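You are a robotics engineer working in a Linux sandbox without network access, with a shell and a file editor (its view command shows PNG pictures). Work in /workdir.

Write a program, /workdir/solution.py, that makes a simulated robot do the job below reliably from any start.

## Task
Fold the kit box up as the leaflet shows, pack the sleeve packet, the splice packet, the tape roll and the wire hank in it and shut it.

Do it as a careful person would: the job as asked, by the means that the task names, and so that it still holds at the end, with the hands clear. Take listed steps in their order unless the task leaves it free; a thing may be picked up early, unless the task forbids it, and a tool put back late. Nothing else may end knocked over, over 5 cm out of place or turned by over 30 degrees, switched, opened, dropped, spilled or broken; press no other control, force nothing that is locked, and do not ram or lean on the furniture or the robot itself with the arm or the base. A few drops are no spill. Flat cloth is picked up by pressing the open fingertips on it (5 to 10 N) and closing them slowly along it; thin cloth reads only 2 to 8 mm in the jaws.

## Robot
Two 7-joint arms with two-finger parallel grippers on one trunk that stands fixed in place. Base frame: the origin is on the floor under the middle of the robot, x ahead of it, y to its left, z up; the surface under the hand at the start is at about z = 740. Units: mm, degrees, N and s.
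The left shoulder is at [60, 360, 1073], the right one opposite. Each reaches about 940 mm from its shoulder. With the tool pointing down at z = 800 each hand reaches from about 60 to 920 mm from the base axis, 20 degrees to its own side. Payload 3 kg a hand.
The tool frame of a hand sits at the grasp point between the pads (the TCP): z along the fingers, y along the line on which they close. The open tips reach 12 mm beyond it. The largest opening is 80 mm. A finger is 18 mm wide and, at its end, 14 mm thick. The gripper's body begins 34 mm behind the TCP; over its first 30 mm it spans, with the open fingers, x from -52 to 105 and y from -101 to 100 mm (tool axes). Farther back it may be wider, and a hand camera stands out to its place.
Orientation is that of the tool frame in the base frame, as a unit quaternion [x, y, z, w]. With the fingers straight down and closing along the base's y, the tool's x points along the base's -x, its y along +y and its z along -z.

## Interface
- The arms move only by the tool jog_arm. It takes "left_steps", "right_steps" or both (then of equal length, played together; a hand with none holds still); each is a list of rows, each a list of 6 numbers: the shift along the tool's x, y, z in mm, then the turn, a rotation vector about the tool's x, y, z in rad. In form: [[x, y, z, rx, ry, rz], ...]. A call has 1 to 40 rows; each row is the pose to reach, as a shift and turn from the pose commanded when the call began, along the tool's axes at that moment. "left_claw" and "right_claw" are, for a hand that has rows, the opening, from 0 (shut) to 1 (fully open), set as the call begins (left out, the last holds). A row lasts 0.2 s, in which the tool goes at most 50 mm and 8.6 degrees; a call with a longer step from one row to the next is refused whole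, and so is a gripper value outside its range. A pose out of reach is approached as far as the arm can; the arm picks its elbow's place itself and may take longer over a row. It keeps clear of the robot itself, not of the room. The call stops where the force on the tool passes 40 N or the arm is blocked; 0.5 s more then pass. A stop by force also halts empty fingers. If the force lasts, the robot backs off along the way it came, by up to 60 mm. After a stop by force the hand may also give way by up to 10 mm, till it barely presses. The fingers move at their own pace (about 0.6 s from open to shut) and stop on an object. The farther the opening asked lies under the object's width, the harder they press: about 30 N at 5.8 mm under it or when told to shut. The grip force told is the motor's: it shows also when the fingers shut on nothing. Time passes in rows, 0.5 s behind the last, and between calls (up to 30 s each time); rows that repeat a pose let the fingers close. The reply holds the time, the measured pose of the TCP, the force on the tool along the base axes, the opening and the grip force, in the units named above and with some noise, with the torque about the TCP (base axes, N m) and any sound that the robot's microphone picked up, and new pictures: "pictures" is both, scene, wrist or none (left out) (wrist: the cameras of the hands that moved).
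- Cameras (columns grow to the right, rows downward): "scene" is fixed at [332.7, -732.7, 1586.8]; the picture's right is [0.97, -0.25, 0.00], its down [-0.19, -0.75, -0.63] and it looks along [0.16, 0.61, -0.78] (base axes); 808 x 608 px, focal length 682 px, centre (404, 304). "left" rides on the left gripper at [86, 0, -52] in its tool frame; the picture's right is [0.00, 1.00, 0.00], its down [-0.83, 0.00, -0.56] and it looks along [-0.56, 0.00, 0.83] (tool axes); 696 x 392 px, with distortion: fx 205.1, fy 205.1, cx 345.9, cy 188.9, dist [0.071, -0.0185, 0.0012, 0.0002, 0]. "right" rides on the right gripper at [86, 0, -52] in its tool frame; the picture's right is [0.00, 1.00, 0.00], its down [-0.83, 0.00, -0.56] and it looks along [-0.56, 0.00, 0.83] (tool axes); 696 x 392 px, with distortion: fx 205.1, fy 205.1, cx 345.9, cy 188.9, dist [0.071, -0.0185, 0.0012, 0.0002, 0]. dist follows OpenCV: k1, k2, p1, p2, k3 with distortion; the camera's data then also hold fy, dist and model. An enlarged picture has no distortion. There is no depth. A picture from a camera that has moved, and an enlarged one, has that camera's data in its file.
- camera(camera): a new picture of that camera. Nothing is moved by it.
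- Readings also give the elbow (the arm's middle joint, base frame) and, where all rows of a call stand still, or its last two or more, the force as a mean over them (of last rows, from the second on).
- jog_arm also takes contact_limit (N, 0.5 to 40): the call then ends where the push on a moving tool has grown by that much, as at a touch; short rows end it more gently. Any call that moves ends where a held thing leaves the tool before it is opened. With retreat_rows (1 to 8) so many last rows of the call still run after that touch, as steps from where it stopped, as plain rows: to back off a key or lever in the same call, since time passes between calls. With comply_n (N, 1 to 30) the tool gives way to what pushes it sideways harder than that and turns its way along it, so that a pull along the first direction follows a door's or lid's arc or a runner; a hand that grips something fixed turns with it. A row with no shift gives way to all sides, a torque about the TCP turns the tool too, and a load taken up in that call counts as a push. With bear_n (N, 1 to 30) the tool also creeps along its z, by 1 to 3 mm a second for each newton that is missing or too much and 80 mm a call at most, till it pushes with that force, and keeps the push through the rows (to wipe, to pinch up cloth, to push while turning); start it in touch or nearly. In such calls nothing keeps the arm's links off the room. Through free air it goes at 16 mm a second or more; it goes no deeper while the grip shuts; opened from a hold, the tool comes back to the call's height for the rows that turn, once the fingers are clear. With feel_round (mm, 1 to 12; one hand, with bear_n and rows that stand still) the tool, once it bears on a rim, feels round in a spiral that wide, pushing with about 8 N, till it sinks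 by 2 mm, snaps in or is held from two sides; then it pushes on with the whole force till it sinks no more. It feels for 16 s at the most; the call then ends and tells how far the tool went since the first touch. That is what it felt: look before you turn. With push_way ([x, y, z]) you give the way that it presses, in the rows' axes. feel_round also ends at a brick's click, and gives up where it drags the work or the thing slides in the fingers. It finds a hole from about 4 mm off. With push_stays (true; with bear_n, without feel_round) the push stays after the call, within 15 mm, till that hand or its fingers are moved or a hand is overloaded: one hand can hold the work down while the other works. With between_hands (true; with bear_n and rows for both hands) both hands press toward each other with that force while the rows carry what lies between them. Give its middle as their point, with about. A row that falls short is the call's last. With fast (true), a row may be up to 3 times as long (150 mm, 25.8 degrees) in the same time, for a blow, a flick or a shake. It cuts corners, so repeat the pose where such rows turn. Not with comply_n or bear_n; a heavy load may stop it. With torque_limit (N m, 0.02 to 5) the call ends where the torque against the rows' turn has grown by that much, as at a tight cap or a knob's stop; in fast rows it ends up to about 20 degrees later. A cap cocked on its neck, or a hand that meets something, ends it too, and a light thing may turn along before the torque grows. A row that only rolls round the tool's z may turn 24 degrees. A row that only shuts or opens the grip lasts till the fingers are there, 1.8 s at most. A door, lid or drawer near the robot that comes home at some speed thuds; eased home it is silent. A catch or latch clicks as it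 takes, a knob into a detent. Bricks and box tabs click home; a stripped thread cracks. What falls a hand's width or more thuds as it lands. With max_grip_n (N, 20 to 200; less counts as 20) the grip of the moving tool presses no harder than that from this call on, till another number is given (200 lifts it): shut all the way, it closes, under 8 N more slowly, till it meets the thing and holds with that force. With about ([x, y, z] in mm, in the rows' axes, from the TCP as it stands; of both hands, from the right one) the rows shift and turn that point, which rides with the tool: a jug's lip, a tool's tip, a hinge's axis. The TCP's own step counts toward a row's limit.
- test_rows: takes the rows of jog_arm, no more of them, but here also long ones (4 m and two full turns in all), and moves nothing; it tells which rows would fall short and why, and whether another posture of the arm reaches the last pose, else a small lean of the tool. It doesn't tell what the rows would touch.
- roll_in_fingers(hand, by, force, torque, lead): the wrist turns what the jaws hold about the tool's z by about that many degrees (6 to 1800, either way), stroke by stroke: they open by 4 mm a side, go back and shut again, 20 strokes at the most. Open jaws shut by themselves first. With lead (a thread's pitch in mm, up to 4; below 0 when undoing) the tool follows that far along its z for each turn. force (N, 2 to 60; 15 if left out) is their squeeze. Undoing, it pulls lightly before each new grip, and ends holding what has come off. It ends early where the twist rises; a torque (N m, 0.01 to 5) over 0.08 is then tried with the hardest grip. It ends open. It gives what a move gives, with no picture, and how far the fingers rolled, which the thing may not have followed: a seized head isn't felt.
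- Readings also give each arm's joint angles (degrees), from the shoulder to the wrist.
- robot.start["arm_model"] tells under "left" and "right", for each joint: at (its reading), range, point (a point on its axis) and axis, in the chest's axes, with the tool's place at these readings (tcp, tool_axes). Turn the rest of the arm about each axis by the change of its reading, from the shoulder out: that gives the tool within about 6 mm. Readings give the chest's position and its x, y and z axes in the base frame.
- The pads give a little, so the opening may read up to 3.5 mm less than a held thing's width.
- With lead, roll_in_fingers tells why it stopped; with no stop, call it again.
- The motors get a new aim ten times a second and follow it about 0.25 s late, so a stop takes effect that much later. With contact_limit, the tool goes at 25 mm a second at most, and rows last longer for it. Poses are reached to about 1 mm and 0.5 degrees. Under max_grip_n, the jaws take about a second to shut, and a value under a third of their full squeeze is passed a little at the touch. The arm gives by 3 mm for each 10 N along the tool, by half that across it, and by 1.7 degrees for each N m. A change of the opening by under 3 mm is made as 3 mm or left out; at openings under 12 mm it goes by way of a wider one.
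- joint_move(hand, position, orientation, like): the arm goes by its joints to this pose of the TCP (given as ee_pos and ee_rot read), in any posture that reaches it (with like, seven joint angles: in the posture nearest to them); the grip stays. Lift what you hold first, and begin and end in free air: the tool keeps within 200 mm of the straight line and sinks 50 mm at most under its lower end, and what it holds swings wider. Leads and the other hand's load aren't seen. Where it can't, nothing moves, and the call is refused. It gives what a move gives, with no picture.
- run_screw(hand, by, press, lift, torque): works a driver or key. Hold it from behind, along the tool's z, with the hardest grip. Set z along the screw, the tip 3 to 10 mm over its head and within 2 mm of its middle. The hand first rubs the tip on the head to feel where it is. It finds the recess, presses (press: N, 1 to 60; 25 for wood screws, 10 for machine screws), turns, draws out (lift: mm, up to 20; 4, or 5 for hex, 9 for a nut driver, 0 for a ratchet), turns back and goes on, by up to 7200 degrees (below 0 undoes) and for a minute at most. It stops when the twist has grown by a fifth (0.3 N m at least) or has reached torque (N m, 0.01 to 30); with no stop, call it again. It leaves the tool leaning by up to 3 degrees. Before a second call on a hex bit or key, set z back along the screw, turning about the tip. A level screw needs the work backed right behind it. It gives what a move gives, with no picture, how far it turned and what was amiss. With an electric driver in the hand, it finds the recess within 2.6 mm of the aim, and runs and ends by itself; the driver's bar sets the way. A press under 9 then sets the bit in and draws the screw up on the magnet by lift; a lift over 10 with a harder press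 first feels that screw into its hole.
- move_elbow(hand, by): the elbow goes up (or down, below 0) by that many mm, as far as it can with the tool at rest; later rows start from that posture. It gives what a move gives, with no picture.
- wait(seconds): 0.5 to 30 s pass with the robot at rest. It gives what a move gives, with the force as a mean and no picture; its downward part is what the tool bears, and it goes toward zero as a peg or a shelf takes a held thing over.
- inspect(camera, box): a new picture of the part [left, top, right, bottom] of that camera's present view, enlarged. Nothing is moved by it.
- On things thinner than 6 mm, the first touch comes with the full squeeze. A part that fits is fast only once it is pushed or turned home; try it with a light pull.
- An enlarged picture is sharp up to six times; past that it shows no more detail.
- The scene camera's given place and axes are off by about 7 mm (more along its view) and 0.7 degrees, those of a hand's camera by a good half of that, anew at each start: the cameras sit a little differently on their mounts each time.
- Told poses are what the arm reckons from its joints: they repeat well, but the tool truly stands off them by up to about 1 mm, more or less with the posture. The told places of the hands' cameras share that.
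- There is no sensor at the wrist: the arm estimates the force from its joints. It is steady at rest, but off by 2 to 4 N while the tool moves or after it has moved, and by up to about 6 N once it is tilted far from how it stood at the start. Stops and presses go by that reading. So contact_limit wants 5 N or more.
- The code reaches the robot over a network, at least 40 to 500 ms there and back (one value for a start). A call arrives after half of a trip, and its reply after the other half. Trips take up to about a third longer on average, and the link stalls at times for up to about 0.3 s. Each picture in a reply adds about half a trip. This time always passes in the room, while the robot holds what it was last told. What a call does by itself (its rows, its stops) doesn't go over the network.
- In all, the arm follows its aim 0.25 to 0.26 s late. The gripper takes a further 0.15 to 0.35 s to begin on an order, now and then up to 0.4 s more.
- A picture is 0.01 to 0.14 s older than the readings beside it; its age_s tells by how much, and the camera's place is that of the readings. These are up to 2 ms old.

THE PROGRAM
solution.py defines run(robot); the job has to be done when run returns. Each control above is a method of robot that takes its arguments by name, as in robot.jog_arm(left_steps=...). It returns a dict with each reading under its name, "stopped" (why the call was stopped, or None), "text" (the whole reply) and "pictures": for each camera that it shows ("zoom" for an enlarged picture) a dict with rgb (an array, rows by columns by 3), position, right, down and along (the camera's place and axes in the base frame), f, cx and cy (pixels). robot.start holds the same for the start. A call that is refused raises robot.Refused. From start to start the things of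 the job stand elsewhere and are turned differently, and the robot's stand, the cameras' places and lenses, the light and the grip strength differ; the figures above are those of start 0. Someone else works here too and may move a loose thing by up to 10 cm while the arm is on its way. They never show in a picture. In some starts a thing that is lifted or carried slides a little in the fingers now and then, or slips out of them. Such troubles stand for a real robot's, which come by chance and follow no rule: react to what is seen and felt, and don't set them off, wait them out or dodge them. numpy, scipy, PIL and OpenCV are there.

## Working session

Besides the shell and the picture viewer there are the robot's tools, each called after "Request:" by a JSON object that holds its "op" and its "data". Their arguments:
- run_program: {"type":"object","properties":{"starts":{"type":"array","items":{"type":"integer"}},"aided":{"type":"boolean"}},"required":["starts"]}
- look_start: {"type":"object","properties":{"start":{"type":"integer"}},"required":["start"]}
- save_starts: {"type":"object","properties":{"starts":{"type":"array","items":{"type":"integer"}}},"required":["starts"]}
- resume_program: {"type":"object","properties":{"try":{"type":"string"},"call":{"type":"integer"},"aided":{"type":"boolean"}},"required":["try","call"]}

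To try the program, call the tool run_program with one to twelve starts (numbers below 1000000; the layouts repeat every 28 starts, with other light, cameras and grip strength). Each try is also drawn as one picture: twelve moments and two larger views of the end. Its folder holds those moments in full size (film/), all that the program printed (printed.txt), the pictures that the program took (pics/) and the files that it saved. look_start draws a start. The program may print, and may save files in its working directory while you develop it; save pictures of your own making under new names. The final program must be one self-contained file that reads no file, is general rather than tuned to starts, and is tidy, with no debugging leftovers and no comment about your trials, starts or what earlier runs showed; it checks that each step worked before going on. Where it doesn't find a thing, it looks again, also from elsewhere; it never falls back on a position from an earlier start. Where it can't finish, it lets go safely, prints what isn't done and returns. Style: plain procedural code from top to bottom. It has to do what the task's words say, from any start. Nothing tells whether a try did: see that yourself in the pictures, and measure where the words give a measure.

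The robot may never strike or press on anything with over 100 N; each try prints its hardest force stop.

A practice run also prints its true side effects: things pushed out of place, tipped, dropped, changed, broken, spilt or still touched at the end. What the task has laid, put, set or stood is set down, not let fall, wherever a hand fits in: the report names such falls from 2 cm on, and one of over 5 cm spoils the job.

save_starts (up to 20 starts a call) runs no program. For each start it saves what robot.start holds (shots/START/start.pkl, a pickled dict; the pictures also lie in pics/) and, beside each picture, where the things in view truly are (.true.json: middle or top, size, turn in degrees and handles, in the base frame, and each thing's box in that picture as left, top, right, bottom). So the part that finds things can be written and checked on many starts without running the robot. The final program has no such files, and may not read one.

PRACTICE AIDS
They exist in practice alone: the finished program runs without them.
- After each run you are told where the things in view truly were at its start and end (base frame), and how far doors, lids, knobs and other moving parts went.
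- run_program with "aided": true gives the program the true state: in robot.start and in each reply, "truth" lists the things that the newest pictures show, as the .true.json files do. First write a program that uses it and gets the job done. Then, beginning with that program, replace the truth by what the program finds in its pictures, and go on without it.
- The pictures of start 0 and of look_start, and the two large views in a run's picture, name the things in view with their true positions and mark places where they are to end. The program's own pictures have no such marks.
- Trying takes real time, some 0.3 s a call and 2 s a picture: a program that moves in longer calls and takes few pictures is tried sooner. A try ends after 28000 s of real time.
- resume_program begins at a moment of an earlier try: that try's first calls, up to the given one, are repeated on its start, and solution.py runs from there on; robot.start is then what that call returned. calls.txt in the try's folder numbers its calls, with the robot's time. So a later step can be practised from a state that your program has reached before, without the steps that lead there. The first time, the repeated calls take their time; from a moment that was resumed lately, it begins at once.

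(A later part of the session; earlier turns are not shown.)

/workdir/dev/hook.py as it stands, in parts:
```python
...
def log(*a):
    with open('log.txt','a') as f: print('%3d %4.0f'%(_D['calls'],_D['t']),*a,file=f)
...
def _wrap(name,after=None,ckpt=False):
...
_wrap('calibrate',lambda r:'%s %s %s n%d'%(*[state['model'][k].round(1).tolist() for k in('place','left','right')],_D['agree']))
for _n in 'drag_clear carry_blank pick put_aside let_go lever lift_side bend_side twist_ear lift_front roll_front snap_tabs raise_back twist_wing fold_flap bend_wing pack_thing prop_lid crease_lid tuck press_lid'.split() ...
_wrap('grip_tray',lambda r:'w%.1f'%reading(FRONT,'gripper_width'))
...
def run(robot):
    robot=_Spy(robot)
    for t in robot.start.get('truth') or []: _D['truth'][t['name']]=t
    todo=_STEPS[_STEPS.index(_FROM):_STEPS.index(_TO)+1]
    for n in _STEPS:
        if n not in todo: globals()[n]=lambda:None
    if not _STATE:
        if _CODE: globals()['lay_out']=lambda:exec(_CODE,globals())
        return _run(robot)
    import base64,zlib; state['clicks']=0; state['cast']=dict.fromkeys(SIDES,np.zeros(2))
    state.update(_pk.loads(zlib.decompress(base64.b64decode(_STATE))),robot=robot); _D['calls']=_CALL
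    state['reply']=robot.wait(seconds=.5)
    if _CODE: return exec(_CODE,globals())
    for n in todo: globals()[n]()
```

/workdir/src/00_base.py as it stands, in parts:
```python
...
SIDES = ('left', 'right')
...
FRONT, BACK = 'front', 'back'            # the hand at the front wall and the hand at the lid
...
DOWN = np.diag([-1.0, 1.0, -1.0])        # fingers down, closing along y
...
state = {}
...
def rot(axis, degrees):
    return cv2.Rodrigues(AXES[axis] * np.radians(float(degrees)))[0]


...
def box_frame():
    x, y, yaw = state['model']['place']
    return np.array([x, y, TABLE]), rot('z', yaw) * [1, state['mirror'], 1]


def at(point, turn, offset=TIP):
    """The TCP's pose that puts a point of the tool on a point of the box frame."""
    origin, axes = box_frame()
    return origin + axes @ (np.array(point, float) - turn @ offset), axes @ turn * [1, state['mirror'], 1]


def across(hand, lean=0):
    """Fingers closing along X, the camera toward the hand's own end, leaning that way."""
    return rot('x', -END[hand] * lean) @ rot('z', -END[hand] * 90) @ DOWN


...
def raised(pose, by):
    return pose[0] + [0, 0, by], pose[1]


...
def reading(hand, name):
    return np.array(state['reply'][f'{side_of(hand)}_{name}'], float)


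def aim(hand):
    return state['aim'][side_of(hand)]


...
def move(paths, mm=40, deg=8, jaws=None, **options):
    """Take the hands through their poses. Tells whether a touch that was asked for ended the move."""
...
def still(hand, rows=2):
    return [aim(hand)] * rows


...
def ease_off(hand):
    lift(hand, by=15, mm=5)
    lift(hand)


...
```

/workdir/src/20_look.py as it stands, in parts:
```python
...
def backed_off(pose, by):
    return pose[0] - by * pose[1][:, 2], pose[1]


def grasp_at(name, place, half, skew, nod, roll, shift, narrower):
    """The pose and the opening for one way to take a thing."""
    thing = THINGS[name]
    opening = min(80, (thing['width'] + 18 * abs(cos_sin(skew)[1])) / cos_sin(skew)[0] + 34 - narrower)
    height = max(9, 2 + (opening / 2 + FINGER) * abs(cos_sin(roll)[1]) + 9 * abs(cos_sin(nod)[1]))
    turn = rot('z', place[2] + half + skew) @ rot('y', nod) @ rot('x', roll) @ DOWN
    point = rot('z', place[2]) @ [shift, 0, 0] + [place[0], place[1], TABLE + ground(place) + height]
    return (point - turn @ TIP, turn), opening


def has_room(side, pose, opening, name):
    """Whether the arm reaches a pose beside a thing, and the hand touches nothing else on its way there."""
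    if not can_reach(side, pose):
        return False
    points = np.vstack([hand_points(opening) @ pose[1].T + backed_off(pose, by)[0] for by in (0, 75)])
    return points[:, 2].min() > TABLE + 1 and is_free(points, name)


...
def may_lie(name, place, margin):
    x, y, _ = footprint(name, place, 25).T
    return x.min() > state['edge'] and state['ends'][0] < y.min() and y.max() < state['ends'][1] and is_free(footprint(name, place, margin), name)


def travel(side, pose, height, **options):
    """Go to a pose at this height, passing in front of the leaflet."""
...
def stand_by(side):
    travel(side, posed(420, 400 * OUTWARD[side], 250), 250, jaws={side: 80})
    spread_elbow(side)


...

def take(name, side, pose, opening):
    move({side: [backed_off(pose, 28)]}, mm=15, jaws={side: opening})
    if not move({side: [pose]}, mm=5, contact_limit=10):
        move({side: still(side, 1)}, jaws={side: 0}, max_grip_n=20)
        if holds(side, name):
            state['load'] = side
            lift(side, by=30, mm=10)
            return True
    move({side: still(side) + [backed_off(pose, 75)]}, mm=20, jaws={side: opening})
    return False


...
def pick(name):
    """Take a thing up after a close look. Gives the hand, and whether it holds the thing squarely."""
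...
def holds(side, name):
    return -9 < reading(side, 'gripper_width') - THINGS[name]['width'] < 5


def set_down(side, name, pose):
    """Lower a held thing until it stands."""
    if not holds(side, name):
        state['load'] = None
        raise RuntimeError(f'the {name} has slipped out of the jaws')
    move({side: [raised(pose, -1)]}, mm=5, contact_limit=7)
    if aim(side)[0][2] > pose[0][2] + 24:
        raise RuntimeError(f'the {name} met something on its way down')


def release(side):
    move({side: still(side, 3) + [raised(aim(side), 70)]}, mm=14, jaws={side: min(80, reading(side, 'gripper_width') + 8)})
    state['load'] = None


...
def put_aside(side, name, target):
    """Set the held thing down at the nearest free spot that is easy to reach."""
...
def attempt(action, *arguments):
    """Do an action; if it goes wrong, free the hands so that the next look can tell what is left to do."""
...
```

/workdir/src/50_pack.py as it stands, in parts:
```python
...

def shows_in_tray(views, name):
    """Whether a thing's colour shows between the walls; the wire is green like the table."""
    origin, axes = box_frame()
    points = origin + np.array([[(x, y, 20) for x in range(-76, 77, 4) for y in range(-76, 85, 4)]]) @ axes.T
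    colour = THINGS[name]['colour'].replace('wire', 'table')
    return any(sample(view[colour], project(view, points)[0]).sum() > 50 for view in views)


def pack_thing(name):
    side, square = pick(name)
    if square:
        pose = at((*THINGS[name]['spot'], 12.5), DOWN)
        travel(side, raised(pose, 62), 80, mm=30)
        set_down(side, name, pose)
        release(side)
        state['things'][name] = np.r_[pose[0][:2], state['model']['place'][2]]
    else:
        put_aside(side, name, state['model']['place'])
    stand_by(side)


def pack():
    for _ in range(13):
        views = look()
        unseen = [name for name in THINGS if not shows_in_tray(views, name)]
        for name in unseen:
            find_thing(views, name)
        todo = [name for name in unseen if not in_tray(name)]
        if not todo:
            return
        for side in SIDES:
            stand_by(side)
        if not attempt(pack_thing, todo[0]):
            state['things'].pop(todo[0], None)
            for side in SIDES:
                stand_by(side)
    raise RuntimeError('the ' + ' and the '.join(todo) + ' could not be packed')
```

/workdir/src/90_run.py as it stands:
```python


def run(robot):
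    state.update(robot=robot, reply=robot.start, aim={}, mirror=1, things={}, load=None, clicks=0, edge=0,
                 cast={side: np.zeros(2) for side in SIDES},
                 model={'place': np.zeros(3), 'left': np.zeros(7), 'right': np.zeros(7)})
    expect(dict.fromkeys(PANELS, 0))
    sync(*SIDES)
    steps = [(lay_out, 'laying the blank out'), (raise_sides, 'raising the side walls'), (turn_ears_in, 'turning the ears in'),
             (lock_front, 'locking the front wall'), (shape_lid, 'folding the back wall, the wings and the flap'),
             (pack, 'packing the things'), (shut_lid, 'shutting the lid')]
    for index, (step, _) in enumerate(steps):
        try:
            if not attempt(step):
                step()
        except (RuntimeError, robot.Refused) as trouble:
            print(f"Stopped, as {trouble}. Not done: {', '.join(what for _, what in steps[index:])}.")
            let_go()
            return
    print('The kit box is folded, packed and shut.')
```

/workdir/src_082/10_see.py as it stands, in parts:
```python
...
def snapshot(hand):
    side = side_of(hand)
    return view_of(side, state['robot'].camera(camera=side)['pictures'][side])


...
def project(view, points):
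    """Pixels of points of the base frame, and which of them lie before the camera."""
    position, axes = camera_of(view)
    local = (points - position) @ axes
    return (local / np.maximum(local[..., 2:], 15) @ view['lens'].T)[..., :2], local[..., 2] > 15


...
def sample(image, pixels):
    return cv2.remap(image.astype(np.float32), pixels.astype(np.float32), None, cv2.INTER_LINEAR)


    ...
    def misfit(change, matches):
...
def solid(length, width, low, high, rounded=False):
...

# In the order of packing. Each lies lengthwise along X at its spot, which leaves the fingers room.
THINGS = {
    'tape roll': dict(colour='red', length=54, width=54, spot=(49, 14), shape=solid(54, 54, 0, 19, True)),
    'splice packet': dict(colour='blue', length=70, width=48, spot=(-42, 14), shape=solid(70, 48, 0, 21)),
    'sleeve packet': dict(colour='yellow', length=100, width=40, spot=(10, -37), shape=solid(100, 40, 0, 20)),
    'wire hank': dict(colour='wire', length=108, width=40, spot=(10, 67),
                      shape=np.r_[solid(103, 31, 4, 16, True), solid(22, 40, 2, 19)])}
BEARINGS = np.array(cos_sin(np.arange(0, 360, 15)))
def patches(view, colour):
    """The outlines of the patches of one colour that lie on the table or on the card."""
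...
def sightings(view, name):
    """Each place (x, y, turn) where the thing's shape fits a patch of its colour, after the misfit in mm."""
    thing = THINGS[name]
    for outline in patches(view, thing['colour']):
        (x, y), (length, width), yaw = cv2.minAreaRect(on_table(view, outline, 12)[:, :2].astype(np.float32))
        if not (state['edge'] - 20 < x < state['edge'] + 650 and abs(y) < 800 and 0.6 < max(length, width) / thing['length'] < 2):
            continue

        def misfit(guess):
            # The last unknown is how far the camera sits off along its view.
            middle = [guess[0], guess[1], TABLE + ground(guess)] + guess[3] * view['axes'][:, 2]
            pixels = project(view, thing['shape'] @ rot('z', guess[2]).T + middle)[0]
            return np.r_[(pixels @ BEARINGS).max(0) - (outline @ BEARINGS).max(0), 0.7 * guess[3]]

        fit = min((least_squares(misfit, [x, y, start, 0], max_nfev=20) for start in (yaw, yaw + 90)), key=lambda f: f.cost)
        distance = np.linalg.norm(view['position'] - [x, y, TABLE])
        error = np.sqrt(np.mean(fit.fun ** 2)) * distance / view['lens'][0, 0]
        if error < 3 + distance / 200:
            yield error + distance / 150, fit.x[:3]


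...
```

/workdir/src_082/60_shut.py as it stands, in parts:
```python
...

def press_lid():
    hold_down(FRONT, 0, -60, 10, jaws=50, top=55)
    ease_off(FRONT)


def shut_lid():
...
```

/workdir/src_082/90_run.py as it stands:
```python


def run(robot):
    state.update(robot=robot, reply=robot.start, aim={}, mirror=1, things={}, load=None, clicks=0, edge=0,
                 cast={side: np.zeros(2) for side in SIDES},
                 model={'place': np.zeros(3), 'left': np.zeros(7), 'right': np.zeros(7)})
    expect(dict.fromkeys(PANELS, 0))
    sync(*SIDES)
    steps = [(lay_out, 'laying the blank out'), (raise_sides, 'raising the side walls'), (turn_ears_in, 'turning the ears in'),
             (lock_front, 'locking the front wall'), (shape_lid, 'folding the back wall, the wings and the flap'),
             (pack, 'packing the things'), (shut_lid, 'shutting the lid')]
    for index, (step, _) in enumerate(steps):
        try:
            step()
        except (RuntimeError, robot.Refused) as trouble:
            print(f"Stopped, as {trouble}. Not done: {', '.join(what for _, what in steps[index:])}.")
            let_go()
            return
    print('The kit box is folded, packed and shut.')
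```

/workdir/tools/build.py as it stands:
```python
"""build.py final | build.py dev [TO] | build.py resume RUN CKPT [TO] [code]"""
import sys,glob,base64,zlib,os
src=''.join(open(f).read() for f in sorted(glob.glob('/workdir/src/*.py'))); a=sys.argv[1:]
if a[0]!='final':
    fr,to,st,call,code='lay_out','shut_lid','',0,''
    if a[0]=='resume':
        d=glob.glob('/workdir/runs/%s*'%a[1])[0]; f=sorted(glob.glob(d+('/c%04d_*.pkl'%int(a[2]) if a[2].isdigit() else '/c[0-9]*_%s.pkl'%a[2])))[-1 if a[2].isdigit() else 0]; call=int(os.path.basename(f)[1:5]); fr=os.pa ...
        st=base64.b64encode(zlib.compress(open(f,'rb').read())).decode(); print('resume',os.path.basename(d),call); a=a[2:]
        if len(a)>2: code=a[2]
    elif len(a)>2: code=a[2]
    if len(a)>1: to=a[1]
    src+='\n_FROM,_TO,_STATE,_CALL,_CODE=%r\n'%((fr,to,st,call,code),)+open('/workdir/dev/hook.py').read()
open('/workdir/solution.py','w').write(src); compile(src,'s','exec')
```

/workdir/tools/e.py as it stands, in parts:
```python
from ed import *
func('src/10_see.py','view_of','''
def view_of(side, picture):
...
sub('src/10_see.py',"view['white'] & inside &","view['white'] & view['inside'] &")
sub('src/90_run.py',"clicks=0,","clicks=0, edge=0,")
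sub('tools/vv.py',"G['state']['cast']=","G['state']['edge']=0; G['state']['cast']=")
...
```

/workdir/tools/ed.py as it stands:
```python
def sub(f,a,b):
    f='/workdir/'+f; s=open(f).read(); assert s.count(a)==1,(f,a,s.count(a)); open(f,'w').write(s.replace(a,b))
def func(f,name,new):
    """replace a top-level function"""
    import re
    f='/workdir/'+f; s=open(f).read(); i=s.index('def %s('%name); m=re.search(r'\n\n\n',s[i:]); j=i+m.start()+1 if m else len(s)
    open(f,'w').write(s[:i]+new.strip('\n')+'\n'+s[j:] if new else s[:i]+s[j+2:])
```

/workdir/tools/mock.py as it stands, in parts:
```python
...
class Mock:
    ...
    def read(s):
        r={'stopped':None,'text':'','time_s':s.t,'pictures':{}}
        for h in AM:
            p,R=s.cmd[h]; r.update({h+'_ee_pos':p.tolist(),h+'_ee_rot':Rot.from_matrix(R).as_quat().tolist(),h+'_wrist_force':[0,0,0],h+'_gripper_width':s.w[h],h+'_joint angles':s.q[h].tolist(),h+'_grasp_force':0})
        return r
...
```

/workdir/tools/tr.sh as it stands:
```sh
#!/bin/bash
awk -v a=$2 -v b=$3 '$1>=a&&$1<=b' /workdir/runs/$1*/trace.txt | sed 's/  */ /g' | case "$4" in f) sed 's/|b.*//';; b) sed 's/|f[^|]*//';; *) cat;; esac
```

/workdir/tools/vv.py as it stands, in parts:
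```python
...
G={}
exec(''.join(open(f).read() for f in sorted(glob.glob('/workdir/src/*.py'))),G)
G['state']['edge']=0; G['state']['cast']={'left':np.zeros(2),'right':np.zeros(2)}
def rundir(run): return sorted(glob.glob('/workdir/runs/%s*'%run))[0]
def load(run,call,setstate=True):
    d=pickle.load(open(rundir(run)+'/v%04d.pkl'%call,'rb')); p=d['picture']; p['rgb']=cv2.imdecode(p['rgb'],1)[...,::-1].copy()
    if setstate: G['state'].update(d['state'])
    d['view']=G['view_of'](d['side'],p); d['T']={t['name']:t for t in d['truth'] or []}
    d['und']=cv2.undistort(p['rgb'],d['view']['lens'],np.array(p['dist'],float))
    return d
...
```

```bash
cd /workdir && bash tools/tr.sh 083_start212 512 535 b | cut -c1-130; python - <<'E'
import pickle,glob
last=None
for f in sorted(glob.glob('runs/083_start212/v*.pkl')):
    c=int(f[-8:-4])
    if c<480: continue
    for x in pickle.load(open(f,'rb'))['truth'] or []:
        if x['name']=='wire hank':
            cur=(x['centre'],x['yaw'],x.get('tilt'))
            if cur!=last and (c<540 or c%7==0 or abs(cur[0][1]-last[0][1])>20): print(c,cur)
            last=cur
E
python tools/vv.py p 083_start212/509 083_start212/512 083_start212/514 083_start212/530
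```

```text
513 1046 look_closely d[1 0 1] |b [-118.2 638.5 108.8] F[1 -3 1] w79.4
515 1048 look_closely d[1 0 1] |b [-58.6 579.4 84.0] F[-1 -2 0] w79.4
516 1049 take d[1 0 1] |b [-48.9 579.2 36.5] F[-1 -1 3] w73.5
517 1051 take d[1 0 1] |b [-48.5 579.2 9.2] F[-1 -1 2] w73.5
518 1055 take d[1 0 1] |b [-48.5 579.2 9.3] F[-1 -1 2] w19.9
519 1058 take d[1 0 1] |b [-48.2 578.9 84.0] F[-1 0 0] w74.5
520 1059 look_closely d[1 0 1] |b [-48.2 578.8 84.0] F[-1 0 0] w80.0
522 1061 look_closely d[1 0 1] |b [-107.9 638.9 108.7] F[0 -3 0] w80.0
524 1064 look_closely d[1 0 1] |b [-48.6 578.9 84.0] F[0 -1 0] w80.0
525 1066 take d[1 0 1] |b [-45.0 577.5 36.7] F[1 -1 4] w73.9
526 1067 take d[1 0 1] |b [-44.4 577.2 9.1] F[-2 -1 2] w73.9
527 1070 take d[1 0 1] |b [-44.5 577.4 9.2] F[-3 -1 2] w19.9
528 1073 take d[1 0 1] |b [-45.4 576.9 83.5] F[-1 0 0] w74.5
529 1074 look_closely d[1 0 1] |b [-45.2 577.2 84.4] F[-1 -1 0] w80.0
531 1076 look_closely d[1 0 1] |b [-45.1 577.2 84.4] F[-1 -1 0] w80.0
532 1077 take d[1 0 1] |b [-43.3 577.3 36.9] F[0 -1 1] w73.9
533 1079 take d[1 0 1] |b [-42.9 577.7 8.7] F[0 -2 0] w73.9
534 1082 take d[1 0 1] |b [-42.8 577.8 8.8] F[0 -2 0] w19.9
535 1086 take d[1 0 1] |b [-42.9 577.6 83.5] F[-2 0 -2] w73.5
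482 ([401.0, 576.0, 750.0], 78.0, 0)
498 ([425.0, 501.0, 760.0], 70.0, 90)
521 ([430.0, 498.0, 760.0], 68.0, 90)
530 ([434.0, 496.0, 760.0], 64.0, 90)
537 ([435.0, 496.0, 760.0], 62.0, 90)
546 ([440.0, 493.0, 760.0], 58.0, 90)
679 ([465.0, 459.0, 760.0], 18.0, 90)
910 ([458.0, 384.0, 760.0], -11.0, 90)
1008 ([436.0, 344.0, 760.0], -41.0, 90)
1092 ([410.0, 329.0, 760.0], -66.0, 90)
1162 ([415.0, 331.0, 760.0], -68.0, 90)
1295 ([419.0, 332.0, 760.0], -72.0, 90)
1470 ([431.0, 337.0, 760.0], -77.0, 90)
1596 ([437.0, 339.0, 760.0], -84.0, 90)
1603 ([439.0, 339.0, 760.0], -79.0, 90)
1743 ([447.0, 342.0, 760.0], -81.0, 90)
1848 ([463.0, 346.0, 760.0], -81.0, 90)
1960 ([482.0, 347.0, 760.0], -86.0, 90)
2114 ([501.0, 349.0, 760.0], -103.0, 90)
2184 ([512.0, 344.0, 760.0], -123.0, 90)
2247 ([526.0, 327.0, 760.0], -152.0, 90)
2478 ([533.0, 323.0, 760.0], -109.0, 90)
2499 ([531.0, 323.0, 760.0], -110.0, 90)
2506 ([531.0, 323.0, 760.0], -112.0, 90)
2660 ([552.0, 312.0, 760.0], -117.0, 90)
2730 ([564.0, 311.0, 760.0], -111.0, 90)
2793 ([579.0, 301.0, 760.0], -146.0, 90)
2877 ([584.0, 284.0, 760.0], -174.0, 90)
2933 ([590.0, 270.0, 760.0], -164.0, 90)
3038 ([594.0, 250.0, 760.0], 180.0, 90)
```

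View /workdir/view/s.png

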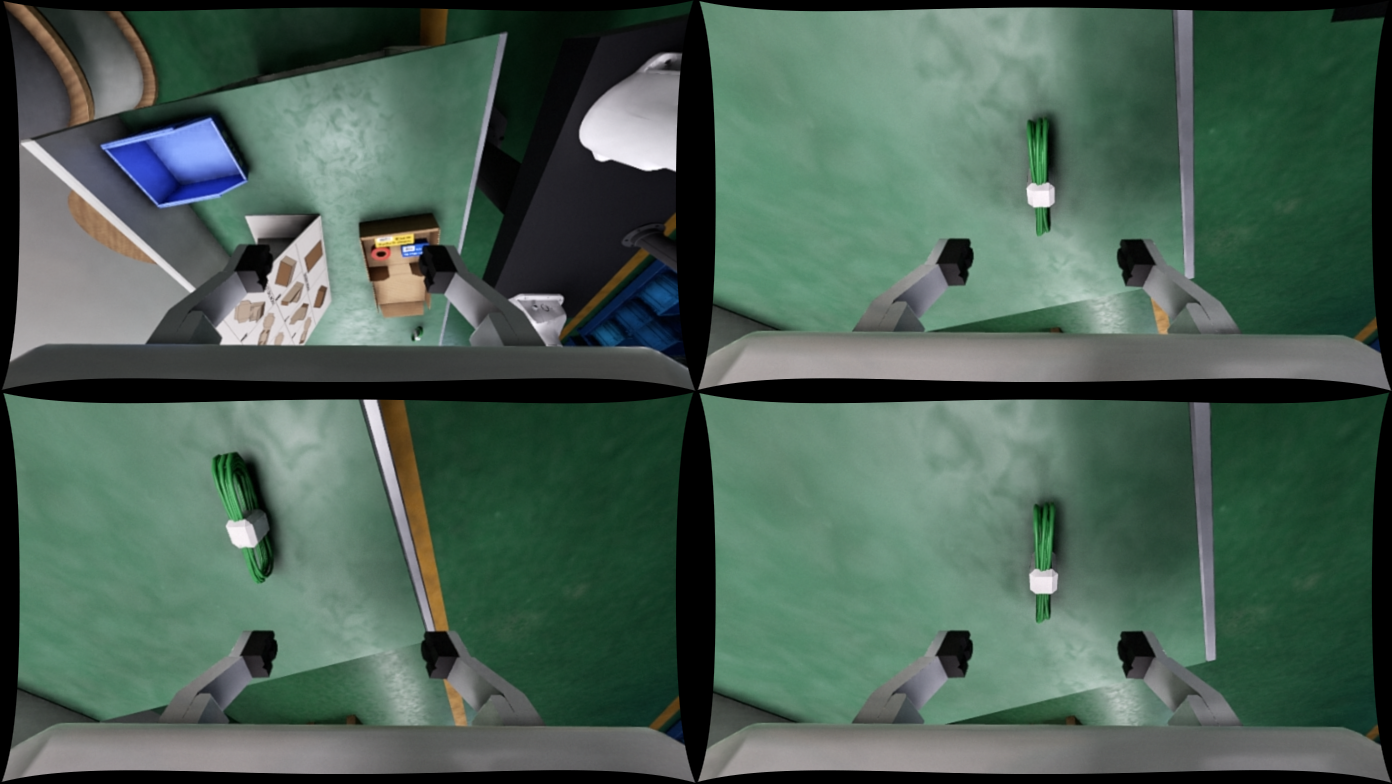

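```bash
cd /workdir; cd tools && python - <<'E'
from vv import *
for c in (490,491,510,511,533,534,553,554,576,577):
    try: d=load('083_start209',c)
    except Exception as e: continue
    S=G['state']; b=S['model']['place']
    print(c,[(n[:6],G['local'](np.array(t['centre']),b).round().astype(int).tolist(),round(G['wrap'](t['yaw']-b[2],180)),t.get('tilt')) for n,t in d['T'].items() if n in G['THINGS']])
E
cd ..; python tools/vv.py p 083_start209/510 083_start209/511 083_start209/553 083_start209/554; bash tools/tr.sh 083_start209 560 574 | cut -c1-170; grep "find_thing\|choose_gr\|pick\|STOP" runs/083_start209/log.txt | awk '$1>425 && $1<512' | cut -c1-110
```

```text
510 [('sleeve', [10, -36, 13], 0, 0), ('splice', [-45, 14, 13], 0, 0), ('tape r', [47, 15, 12], -75, 0), ('wire h', [-39, 67, 38], 0, 29)]
511 [('sleeve', [10, -36, 13], 0, 0), ('splice', [-45, 14, 13], 0, 0), ('tape r', [47, 15, 12], -75, 0), ('wire h', [-39, 67, 38], 0, 29)]
533 [('sleeve', [10, -36, 13], 0, 0), ('splice', [-45, 14, 13], 0, 0), ('tape r', [47, 15, 12], -75, 0), ('wire h', [-38, 67, 38], 0, 29)]
534 [('sleeve', [10, -36, 13], 0, 0), ('splice', [-45, 14, 13], 0, 0), ('tape r', [47, 15, 12], -75, 0), ('wire h', [-38, 67, 38], 0, 29)]
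553 [('sleeve', [9, -37, 13], 0, 0), ('splice', [-46, 13, 13], 0, 0), ('tape r', [46, 13, 12], -75, 0), ('wire h', [-34, 65, 13], 0, 0)]
554 [('sleeve', [9, -37, 13], 0, 0), ('splice', [-46, 13, 13], 0, 0), ('tape r', [46, 13, 12], -75, 0), ('wire h', [-34, 65, 13], 0, 0)]
576 [('sleeve', [10, -34, 13], 0, 0), ('splice', [-45, 16, 13], 0, 0), ('tape r', [47, 16, 12], -75, 0), ('wire h', [-33, 72, 13], -1, 0)]
577 [('sleeve', [10, -34, 13], 0, 0), ('splice', [-45, 16, 13], 0, 0), ('tape r', [47, 16, 12], -75, 0), ('wire h', [-33, 72, 13], -1, 0)]
560 1234 hold_down d[1 -0 0] |f [0.2 -87.1 122.6] F[-3 0 -2] w49.6 |b [-0.4 265.5 76.1] F[-2 -2 -1] w79.9
561 1236 press d[1 -0 0] |f [-0.7 -86.7 65.0] F[-3 1 -1] w49.6 |b [-0.5 265.7 76.1] F[-2 -1 -1] w79.9
562 1238 press d[1 -0 0] |f [0.3 -87.2 61.7] F[-3 0 6] w49.6 |b [-0.5 265.6 76.1] F[-2 -1 -1] w79.9
563 1240 press d[1 -0 0] |f [0.3 -87.1 61.6] F[-5 0 16] w49.6 |b [-0.6 265.6 76.2] F[-2 -1 -1] w79.9
564 1244 tuck Rb=89 B=80 L=57 d[1 -0 0] |f [0.4 -87.1 61.6] F[-5 0 16] w49.6 |b [0.0 80.6 72.8] F[-2 -1 1] w79.9
565 1246 leave_tray d[1 -0 0] |f [0.5 -89.6 71.8] F[-2 0 -2] w49.6 |b [0.3 80.8 72.7] F[-2 -1 1] w79.9
566 1247 leave_tray d[1 -0 0] |f [-0.2 -250.6 85.5] F[-2 1 0] w49.6 |b [0.3 80.9 72.6] F[-1 -1 1] w79.9
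567 1250 tuck B=90 L=74 d[1 -0 0] |f [0.1 -250.0 85.2] F[-2 1 -1] w49.6 |b [0.6 64.9 58.1] F[-1 -1 1] w79.9
568 1252 tuck d[1 -0 0] |f [0.0 -117.0 85.0] F[-1 0 -2] w49.6 |b [0.6 64.7 58.2] F[-1 -1 1] w79.9
569 1256 tuck B=86 L=78 Fl=97 d[1 1 0] |f [-0.8 -90.6 66.2] F[-1 -4 0] w49.6 |b [0.6 65.2 58.0] F[0 2 1] w79.9
570 1257 tuck L=81 Fl=92 d[1 1 0] |f [-0.2 -93.1 57.1] F[-1 -3 4] w49.6 |b [0.7 64.4 54.9] F[-1 1 2] w79.9
571 1261 tuck d[1 1 0] |f [-0.4 -207.3 94.9] F[-2 0 -1] w49.6 |b [0.6 64.4 54.5] F[-1 1 2] w79.9
572 1263 tuck Lb=90 Rb=90 B=90 Fl=96 d[1 1 0] |f [-0.7 -207.3 95.2] F[-3 1 0] w49.6 |b [1.2 62.7 56.7] F[-5 2 19] w79.9
573 1266 tuck d[1 1 0] |f [-0.6 -207.3 95.2] F[-3 1 0] w49.6 |b [1.3 62.7 56.1] F[-6 0 18] w79.9
574 1269 tuck B=87 L=85 Fl=92 d[1 2 0] |f [-0.3 -207.4 94.9] F[-3 1 0] w49.6 |b [1.5 123.1 115.3] F[-1 -1 -1] w79.9
427  901 find_thing  tape roll MISS d[1 -1 0]
427  901 find_thing  splice packet [570 -381 -3] err[1 1 3] d[1 -1 0]
427  901 find_thing  sleeve packet [371 -432 181] err[2 -8 -1] d[1 -1 0]
427  901 find_thing  wire hank MISS d[1 -1 0]
431  913 choose_grasp tape roll left [511 556 150] [-150.0, 0.0, 0.0, 0.0, 0.0, 0.0] d[1 -1 0]
434  918 find_thing  tape roll [511 546 0] err[-1 0 0] d[1 -1 0]
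439  927 pick tape roll  d[1 -1 0]
447  948 find_thing  splice packet [570 -379 0] err[1 -1 0] d[1 -1 0]
447  948 find_thing  sleeve packet [373 -430 1] err[0 -10 -1] d[1 -1 0]
447  948 find_thing  wire hank [400 563 42] err[-8 -22 -75] d[1 -1 0]
451  960 choose_grasp splice packet right [570 -379 0] [0, 0, 0, 0, 0, 0] d[1 -1 0]
454  964 find_thing  splice packet [573 -378 0] err[-2 -2 0] d[1 -1 0]
459  973 pick splice packet  d[1 -1 0]
461  981   STOP row 13 (right hand): changed by as much as was aske
467  992 find_thing  sleeve packet [372 -433 1] err[1 -7 -1] d[1 -1 0]
467  992 find_thing  wire hank MISS d[1 -1 0]
471 1004 choose_grasp sleeve packet right [372 -433 1] [0, 0, 0, 0, 0, 0] d[1 -1 0]
474 1007 find_thing  sleeve packet [372 -438 180] err[1 -2 0] d[1 -1 0]
479 1017 pick sleeve packet  d[1 -1 0]
487 1035 find_thing  wire hank [399 560 53] err[-7 -19 -86] d[1 -1 0]
491 1046 choose_grasp wire hank left [399 560 53] [0, 0, 0, 0, 0, 0] d[1 -1 0]
494 1051 find_thing  wire hank [393 540 149] err[-1 1 -2] d[1 -1 0]
495 1052 choose_grasp wire hank left [393 540 -31] [0, 0, 0, 0, 0, 0] d[1 -1 0]
498 1058 find_thing  wire hank [389 541 148] err[3 0 -1] d[1 -1 0]
503 1067 pick wire hank  d[1 -1 0]
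505 1076   STOP row 13 (left hand): changed by as much as was asked
```

View /workdir/view/s.png

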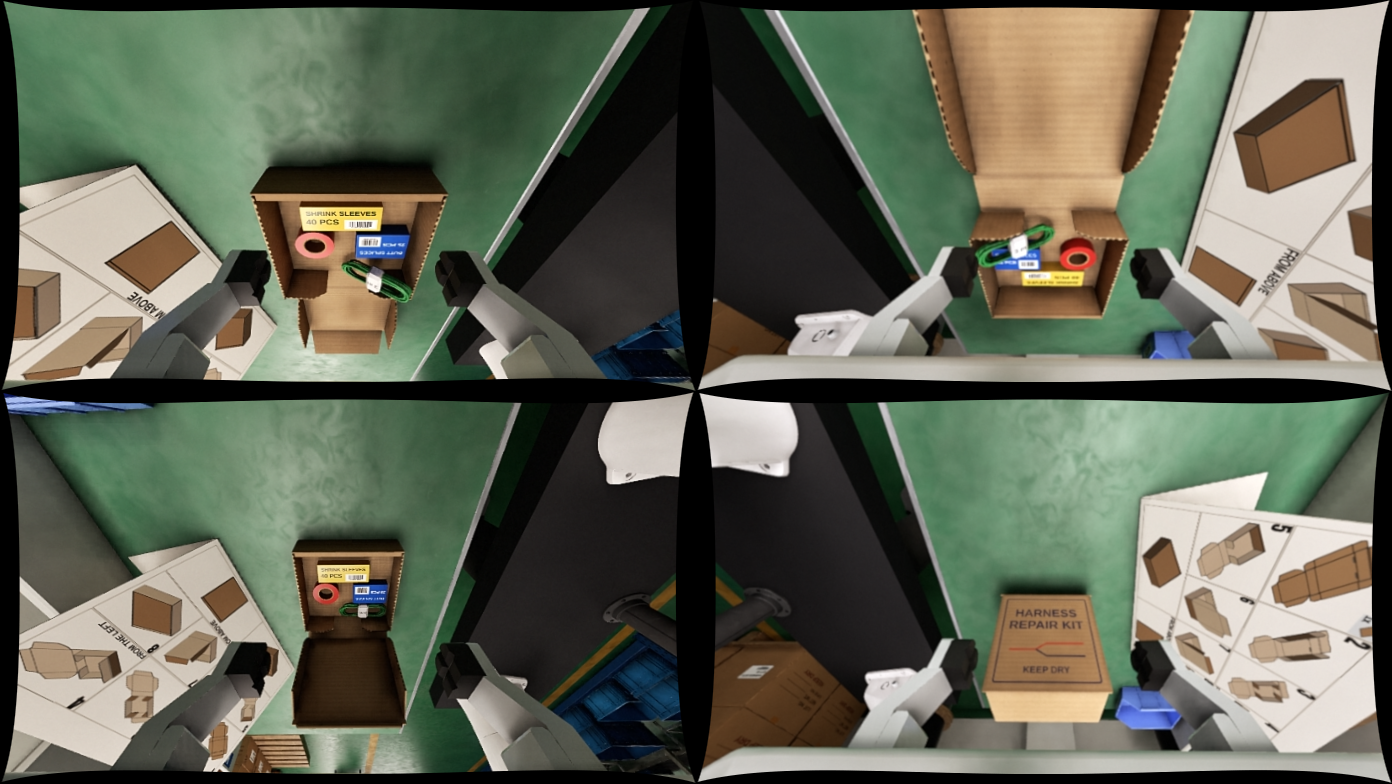

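```bash
cd /workdir && bash tools/tr.sh 083_start209 492 508 b | cut -c1-120; cd tools; python - <<'E'
from vv import *
for c in (487,494,498):
    d=load('083_start209',c); print(c,d['T'].get('wire hank',{}).get('centre'),G['state']['things'].get('wire hank'))
import re
# where things end up in the tray, over all aided runs
for dd in sorted(glob.glob('/workdir/runs/0[7-9]*')):
    try: L=open(dd+'/log.txt').read()
    except: continue
    m=re.search(r'\n *(\d+) +\d+ pack ',L)
    if not m: continue
    try: d=load(dd[14:],int(m[1])-1)
    except: continue
    b=G['state']['model']['place']; o=[]
    for n,t in d['T'].items():
        if n in G['THINGS']:
            p=G['local'](np.array(t['centre']),b)*[1,G['state']['mirror'],1]; e=p[:2]-G['THINGS'][n]['spot']
            if abs(e).max()>6 or t.get('tilt',0)>3: o.append((n[:6],e.round().tolist(),round(p[2]),t.get('tilt')))
    if o: print(dd[14:],o)
E
```

```text
492 1050 travel d[1 -1 0] |b [-85.9 635.1 84.2] F[0 -1 1] w79.9
493 1051 look_closely d[1 -1 0] |b [-86.0 635.0 84.3] F[0 -1 1] w79.9
495 1052 look_closely d[1 -1 0] |b [-86.0 635.0 84.3] F[0 -1 1] w79.9
496 1057 travel d[1 -1 0] |b [-92.2 614.8 83.6] F[-3 -2 -1] w79.9
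497 1058 look_closely d[1 -1 0] |b [-92.1 614.9 83.7] F[-3 -1 -1] w79.9
499 1059 look_closely d[1 -1 0] |b [-92.1 614.9 83.6] F[-3 -1 -1] w79.9
500 1061 take d[1 -1 0] |b [-95.6 615.6 37.2] F[0 -1 0] w75.8
501 1063 take d[1 -1 0] |b [-95.8 615.6 9.2] F[0 -2 -1] w75.8
502 1066 take d[1 -1 0] |b [-95.8 615.6 9.3] F[-1 -2 -1] w39.2
503 1067 take d[1 -1 0] |b [-95.8 615.4 39.4] F[-1 -1 -4] w39.2
504 1073 travel d[1 -1 0] |b [9.1 67.0 74.3] F[-1 -1 -1] w39.2
505 1076 set_down d[1 -1 0] |b [9.2 67.2 13.8] F[-1 -1 0] w39.6
506 1079 release d[1 -1 0] |b [8.2 67.2 83.6] F[0 1 -1] w47.4
507 1084 travel d[1 -1 0] |b [-65.2 475.6 248.9] F[0 -2 -1] w79.5
508 1085 spread_elbow d[1 -1 0] |b [-65.0 476.2 249.2] F[-1 -1 0] w79.5
487 [392.0, 541.0, 750.0] [399.75735709 563.38797344  42.4069477 ]
494 [392.0, 541.0, 750.0] [398.77946172 560.23386306  52.5223066 ]
498 [392.0, 541.0, 750.0] [392.54834228 540.03952541 -31.40093567]
071_start120 [('splice', [-6.0, -0.0], 13, 0)]
083_start209 [('wire h', [-49.0, -0.0], 38, 29)]
```

```bash
cd /workdir; grep -l "press_lid" runs/*/log.txt; cd tools && python - <<'E'
from ed import *
sub('src/10_see.py','''# In the order of packing. Each lies lengthwise along X at its spot, which leaves the fingers room.
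THINGS = {
    'tape roll': dict(colour='red', length=54, width=54, spot=(49, 14), shape=solid(54, 54, 0, 19, True)),
    'splice packet': dict(colour='blue', length=70, width=48, spot=(-42, 14), shape=solid(70, 48, 0, 21)),
    'sleeve packet': dict(colour='yellow', length=100, width=40, spot=(10, -37), shape=solid(100, 40, 0, 20)),
    'wire hank': dict(colour='wire', length=108, width=40, spot=(10, 67),
''','''# In the order of packing. Each lies lengthwise along X at its spot, give or take its slack,
# which leaves room for the fingers and for the lid's wings.
THINGS = {
    'tape roll': dict(colour='red', length=54, width=54, spot=(49, 14), slack=8, shape=solid(54, 54, 0, 19, True)),
    'splice packet': dict(colour='blue', length=70, width=48, spot=(-42, 14), slack=7, shape=solid(70, 48, 0, 21)),
    'sleeve packet': dict(colour='yellow', length=100, width=40, spot=(10, -37), slack=18, shape=solid(100, 40, 0, 20)),
    'wire hank': dict(colour='wire', length=108, width=40, spot=(10, 67), slack=18,
''')
sub('src/10_see.py','''    thing = THINGS[name]
    for outline in patches(view, thing['colour']):''','''    thing = THINGS[name]
    shapes = [thing['shape']]
    if name in state['fallen']:
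        # It may have landed on its narrow side.
        shapes.append(thing['shape'][:, [0, 2, 1]] + [0, -10, thing['width'] / 2])
    for outline in patches(view, thing['colour']):''')
sub('src/10_see.py','def misfit(guess):','def misfit(guess, shape):')
sub('src/10_see.py',"project(view, thing['shape'] @ rot('z', guess[2]).T + middle)","project(view, shape @ rot('z', guess[2]).T + middle)")
sub('src/10_see.py','''        fit = min((least_squares(misfit, [x, y, start, 0], max_nfev=20) for start in (yaw, yaw + 90)), key=lambda f: f.cost)
''','''        fits = [least_squares(misfit, [x, y, start, 0], args=(shape,), max_nfev=20) for start in (yaw, yaw + 90) for shape in shapes]
        fit = min(fits, key=lambda fit: fit.cost)
''')
sub('src/20_look.py','''def take(name, side, pose, opening):''','''def tip_over(name, side):
    """Lay a thing flat that stands on its narrow side, pushing it with one finger to where there is room."""
    place, turn = start = raised(aim(side), 21)
    way = max((turn[:, 1] * [s, s, 0] for s in (1, -1)),
              key=lambda way: has_room(side, (place + 38 * way, turn), 44, name) + may_lie(name, state['things'][name] + 30 * way, 0))
    move({side: still(side, 5) + [start, (place + 38 * way + [0, 0, 5], turn)]}, mm=4, jaws={side: 44})
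    state['things'][name] += 30 * way


def take(name, side, pose, opening):''')
sub('src/20_look.py','''            return True
    move({side: still(side) + [backed_off(pose, 75)]}, mm=20, jaws={side: opening})''','''            return True
        if 15 < reading(side, 'gripper_width') < 25:
            tip_over(name, side)
    move({side: still(side) + [backed_off(aim(side), 60)]}, mm=20, jaws={side: opening})''')
sub('src/20_look.py','''def set_down(side, name, pose):
    """Lower a held thing until it stands."""
    if not holds(side, name):
        state['load'] = None
        raise RuntimeError(f'the {name} has slipped out of the jaws')
''','''def check_load(side, name):
    if not holds(side, name):
        state['load'] = None
        state['fallen'].add(name)
        raise RuntimeError(f'the {name} has slipped out of the jaws')


def set_down(side, name, pose):
    """Lower a held thing until it stands."""
    check_load(side, name)
''')
func('src/50_pack.py','shows_in_tray','''def colour_at(view, name, points):
    """Which of the points show a thing's colour. Over the tray nothing but the wire is green."""
    return sample(view[THINGS[name]['colour'].replace('wire', 'table')], project(view, points)[0])


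def shows_in_tray(views, name):
    origin, axes = box_frame()
    points = np.mgrid[-76:77:4, -76:85:4, 20:21].T[0] @ axes.T + origin
    return any(colour_at(view, name, points).sum() > 50 for view in views)


def off_centre(side, name):
    """How far the held thing sits along the pads from their middle, told by where its end shows."""
    check_load(side, name)
    place, turn = aim(side)
    shows = colour_at(snapshot(side), name, np.mgrid[0:100, -12:13, 18:19].T[0] @ turn.T + place).mean(0) > 0.3
    return np.flatnonzero(shows).max(initial=0) - THINGS[name]['length'] / 2
''')
func('src/50_pack.py','pack_thing','''def pack_thing(name, again):
    """Set a thing on its spot in the tray, or down on the table for a better grip."""
    side, square = pick(name)
    pose = at((*THINGS[name]['spot'], 12.5), DOWN)
    if square:
        travel(side, raised(pose, 62), 80, mm=30)
    if square and abs(off_centre(side, name)) < THINGS[name]['slack'] * max(1, again) ** 2:
        set_down(side, name, pose)
        release(side)
        state['things'][name] = np.r_[pose[0][:2], state['model']['place'][2]]
    else:
        put_aside(side, name, state['model']['place'])
    stand_by(side)
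''')
sub('src/50_pack.py','''    for _ in range(13):
''','''    tried = []
    for _ in range(16):
''')
sub('src/50_pack.py','''        if not attempt(pack_thing, todo[0]):
            state['things'].pop(todo[0], None)
            for side in SIDES:
                stand_by(side)
''','''        if not attempt(pack_thing, todo[0], tried.count(todo[0])):
            state['things'].pop(todo[0], None)
            for side in SIDES:
                stand_by(side)
        tried.append(todo[0])
''')
func('src/60_shut.py','press_lid','''def press_lid():
    move({FRONT: [at((0, -60, 110), across(FRONT, 14))]}, jaws={FRONT: 50})
    move({FRONT: [at((0, -60, 51), across(FRONT, 14))]}, mm=1.5, contact_limit=12)
    ease_off(FRONT)
''')
sub('src/90_run.py','things={}, load=None,','things={}, fallen=set(), load=None,')
sub('dev/hook.py',"state['clicks']=0; ","state['clicks']=0; state['fallen']=set(); ")
sub('dev/hook.py',"for _n in 'drag_clear ","_wrap('off_centre',lambda r,*a:'%.0f'%r)\nfor _n in 'tip_over drag_clear ")
sub('tools/vv.py',"G['state']['edge']=0;","G['state']['edge']=0; G['state']['fallen']=set();")
E
python - <<'E'
from vv import *
print(np.mgrid[0:100, -12:13, 18:19].T[0].shape, np.mgrid[0:100, -12:13, 18:19].T[0][3,5])
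for c in (499,505,508,512,514,521,530,537,546,589,593,615,618,621,624):
    try: d=load('083_start212',c)
    except: continue
    t=d['T'].get('wire hank'); o=[]
    for f in (set(),{'wire hank'}):
        G['state']['fallen']=f
        o.append([(round(e,1),(p-[*t['centre'][:2],t['yaw']]).round().astype(int).tolist() if t else p.round().tolist()) for e,p in sorted(G['sightings'](d['view'],'wire hank'),key=lambda s:s[0])][:2])
    print(c,*o)
E
ls /workdir/runs/083_start212/c04[6-9]* /workdir/runs/083_start212/c05* /workdir/runs/083_start209/c04*
```

```text
runs/083_start209/log.txt
(25, 100, 3) [ 5 -9 18]
499 [] []
505 [] [(np.float64(6.7), [-2, -1, -2]), (np.float64(8.7), [-2, -2, -3])]
508 [(np.float64(7.6), [-3, -1, -2])] [(np.float64(4.3), [0, -1, -2]), (np.float64(5.0), [-1, 0, -2])]
512 [] [(np.float64(2.5), [0, -2, -2]), (np.float64(2.8), [0, -3, -2])]
514 [(np.float64(4.7), [6, 0, -3]), (np.float64(4.9), [7, -2, -3])] [(np.float64(2.8), [1, -3, -1]), (np.float64(3.1), [2, -4, -1])]
521 [] [(np.float64(2.4), [0, -2, -2]), (np.float64(2.7), [0, -2, 177])]
530 [(np.float64(5.0), [2, 4, 177])] [(np.float64(2.4), [0, -1, 178]), (np.float64(2.7), [0, -2, -2])]
537 [] [(np.float64(2.4), [0, -2, -2]), (np.float64(2.7), [-1, -2, -2])]
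546 [] [(np.float64(2.4), [-1, -2, 178]), (np.float64(2.7), [-1, -2, -2])]
589 [(np.float64(6.5), [55, 240, 37])] [(np.float64(2.4), [-1, -1, -2]), (np.float64(2.5), [-2, -2, 178])]
593 [] []
615 [] [(np.float64(6.3), [-2, 0, -2]), (np.float64(8.2), [-2, 0, -2])]
618 [] [(np.float64(4.4), [-1, 0, -2]), (np.float64(5.8), [-1, 1, -2])]
621 [] [(np.float64(6.1), [-2, 0, -2]), (np.float64(8.1), [-2, 1, -2])]
624 [] [(np.float64(4.6), [-1, 0, -2]), (np.float64(5.6), [-1, 1, -2])]
/workdir/runs/083_start209/c0407_shape_lid.pkl
/workdir/runs/083_start209/c0424_pack.pkl
/workdir/runs/083_start209/c0424_shape_lid.pkl
/workdir/runs/083_start209/c0431_pack.pkl
/workdir/runs/083_start209/c0451_pack.pkl
/workdir/runs/083_start209/c0471_pack.pkl
/workdir/runs/083_start209/c0491_pack.pkl
/workdir/runs/083_start212/c0479_pack.pkl
/workdir/runs/083_start212/c0503_pack.pkl
```

```bash
cd /workdir && python tools/build.py resume 083_start212 503 pack "state['fallen'].add('wire hank'); pack()"
```

```text
resume 083_start212 503
```

Request:
{"op": "resume_program", "data": {"try": "083_start212", "call": 503, "aided": true}}

```text
start 212: the program crashed; ended at 2648 s after 874 calls; force stops 0; side effects: wj wire on the floor; picture: runs/084_start212/film.png
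truly, at the start (base frame, mm): kit box middle [515.0, 94.0, 741.0], turned 12.0 degrees; sleeve packet middle [411.0, -319.0, 750.0], turned 10.0 degrees; kit box inside top [515.0, 96.0, 743.0], turned 12.0 degrees; splice packet middle [628.0, -355.0, 750.0], turned 29.0 degrees; tape roll middle [636.0, 483.0, 749.0], turned 86.0 degrees; wire hank middle [401.0, 576.0, 750.0], turned 78.0 degrees; kit box inner wall middle [554.0, -84.0, 741.0], turned to -0.0 degrees (shut 90.0, open 0.0); kit box wall top middle [548.0, -55.0, 741.0], turned to -0.0 degrees (shut 90.0, open 0.0); kit box front wall middle [541.0, -26.0, 741.0], turned to -0.0 degrees (shut 90.0, open 0.0); kit box left front ear middle [426.0, -51.0, 741.0], turned to -0.0 degrees (shut 90.0, open 0.0); kit box right front ear middle [657.0, 0.0, 741.0], turned to -0.0 degrees (shut 90.0, open 0.0); leaflet middle [797.0, -26.0, 873.0], turned -99.0 degrees; kit box back wall middle [489.0, 215.0, 741.0], turned to -0.0 degrees (shut 90.0, open 0.0); kit box lid middle [463.0, 330.0, 741.0], turned to 0.0 degrees (shut 90.0, open 0.0); kit box right back ear middle [604.0, 239.0, 741.0], turned to 0.0 degrees (shut 90.0, open 0.0); kit box right lid wing middle [568.0, 357.0, 741.0], turned to 0.0 degrees (shut 90.0, open 0.0)
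truly, at the end (base frame, mm): kit box middle [486.0, -78.0, 741.0], turned 1.0 degrees; sleeve packet middle [494.0, -115.0, 753.0], turned 1.0 degrees; kit box inside top [486.0, -76.0, 743.0], turned 1.0 degrees; splice packet middle [440.0, -64.0, 753.0], turned 0.0 degrees; tape roll middle [533.0, -64.0, 752.0], turned 87.0 degrees; kit box lid flap middle [482.0, 266.0, 760.0], turned to 58.3 degrees (shut 90.0, open 0.0); kit box wall top middle [487.0, -172.0, 795.0], turned to 90.3 degrees (shut 90.0, open 0.0); kit box front wall middle [487.0, -175.0, 768.0], turned to 89.5 degrees (shut 90.0, open 0.0); kit box left lid wing middle [396.0, 166.0, 763.0], turned to 89.7 degrees (shut 90.0, open 0.0); kit box inner wall middle [487.0, -168.0, 768.0], turned to 88.9 degrees (shut 90.0, open 0.0); kit box lid middle [483.0, 163.0, 742.0], turned to -1.2 degrees (shut 90.0, open 0.0); kit box right lid wing middle [571.0, 168.0, 763.0], turned to 89.4 degrees (shut 90.0, open 0.0); kit box left side middle [394.0, -79.0, 768.0], turned to 89.3 degrees (shut 90.0, open 0.0); kit box right side middle [578.0, -77.0, 768.0], turned to 89.3 degrees (shut 90.0, open 0.0); kit box back wall middle [485.0, 45.0, 742.0], turned to 0.9 degrees (shut 90.0, open 0.0)
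truly, parts that move: kit box inner wall turns from 90 (shut) to 0 (open) degrees: -0 at the start, -0.9 to 104.8 on the way, 88.9 at the end; kit box wall top turns from 90 (shut) to 0 (open) degrees: -0 at the start, -1.3 to 97.2 on the way, 90.3 at the end; kit box front wall turns from 90 (shut) to 0 (open) degrees: -0 at the start, -2.2 to 92.5 on the way, 89.5 at the end; kit box left front ear turns from 90 (shut) to 0 (open) degrees: -0 at the start, -6.8 to 152 on the way, 89.6 at the end; kit box right front ear turns from 90 (shut) to 0 (open) degrees: -0 at the start, -6.8 to 148.2 on the way, 89.6 at the end; kit box back wall turns from 90 (shut) to 0 (open) degrees: -0 at the start, -1.3 to 8.7 on the way, 0.9 at the end; kit box lid turns from 90 (shut) to 0 (open) degrees: 0 at the start, -2.1 to 10.7 on the way, -1.2 at the end; kit box right back ear turns from 90 (shut) to 0 (open) degrees: 0 at the start, -6.8 to 147.4 on the way, 86.4 at the end
Traceback (most recent call last):
  File "solution.py", line 1854, in run
    if _CODE: return exec(_CODE,globals())
                     ~~~~^^^^^^^^^^^^^^^^^
  File "<string>", line 1, in <module>
  File "solution.py", line 1816, in wrapped
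    try: r=f(*a,**k)
           ~^^^^^^^^
  File "solution.py", line 1648, in pack
    raise RuntimeError('the ' + ' and the '.join(todo) + ' could not be packed')
RuntimeError: the wire hank could not be packed
```

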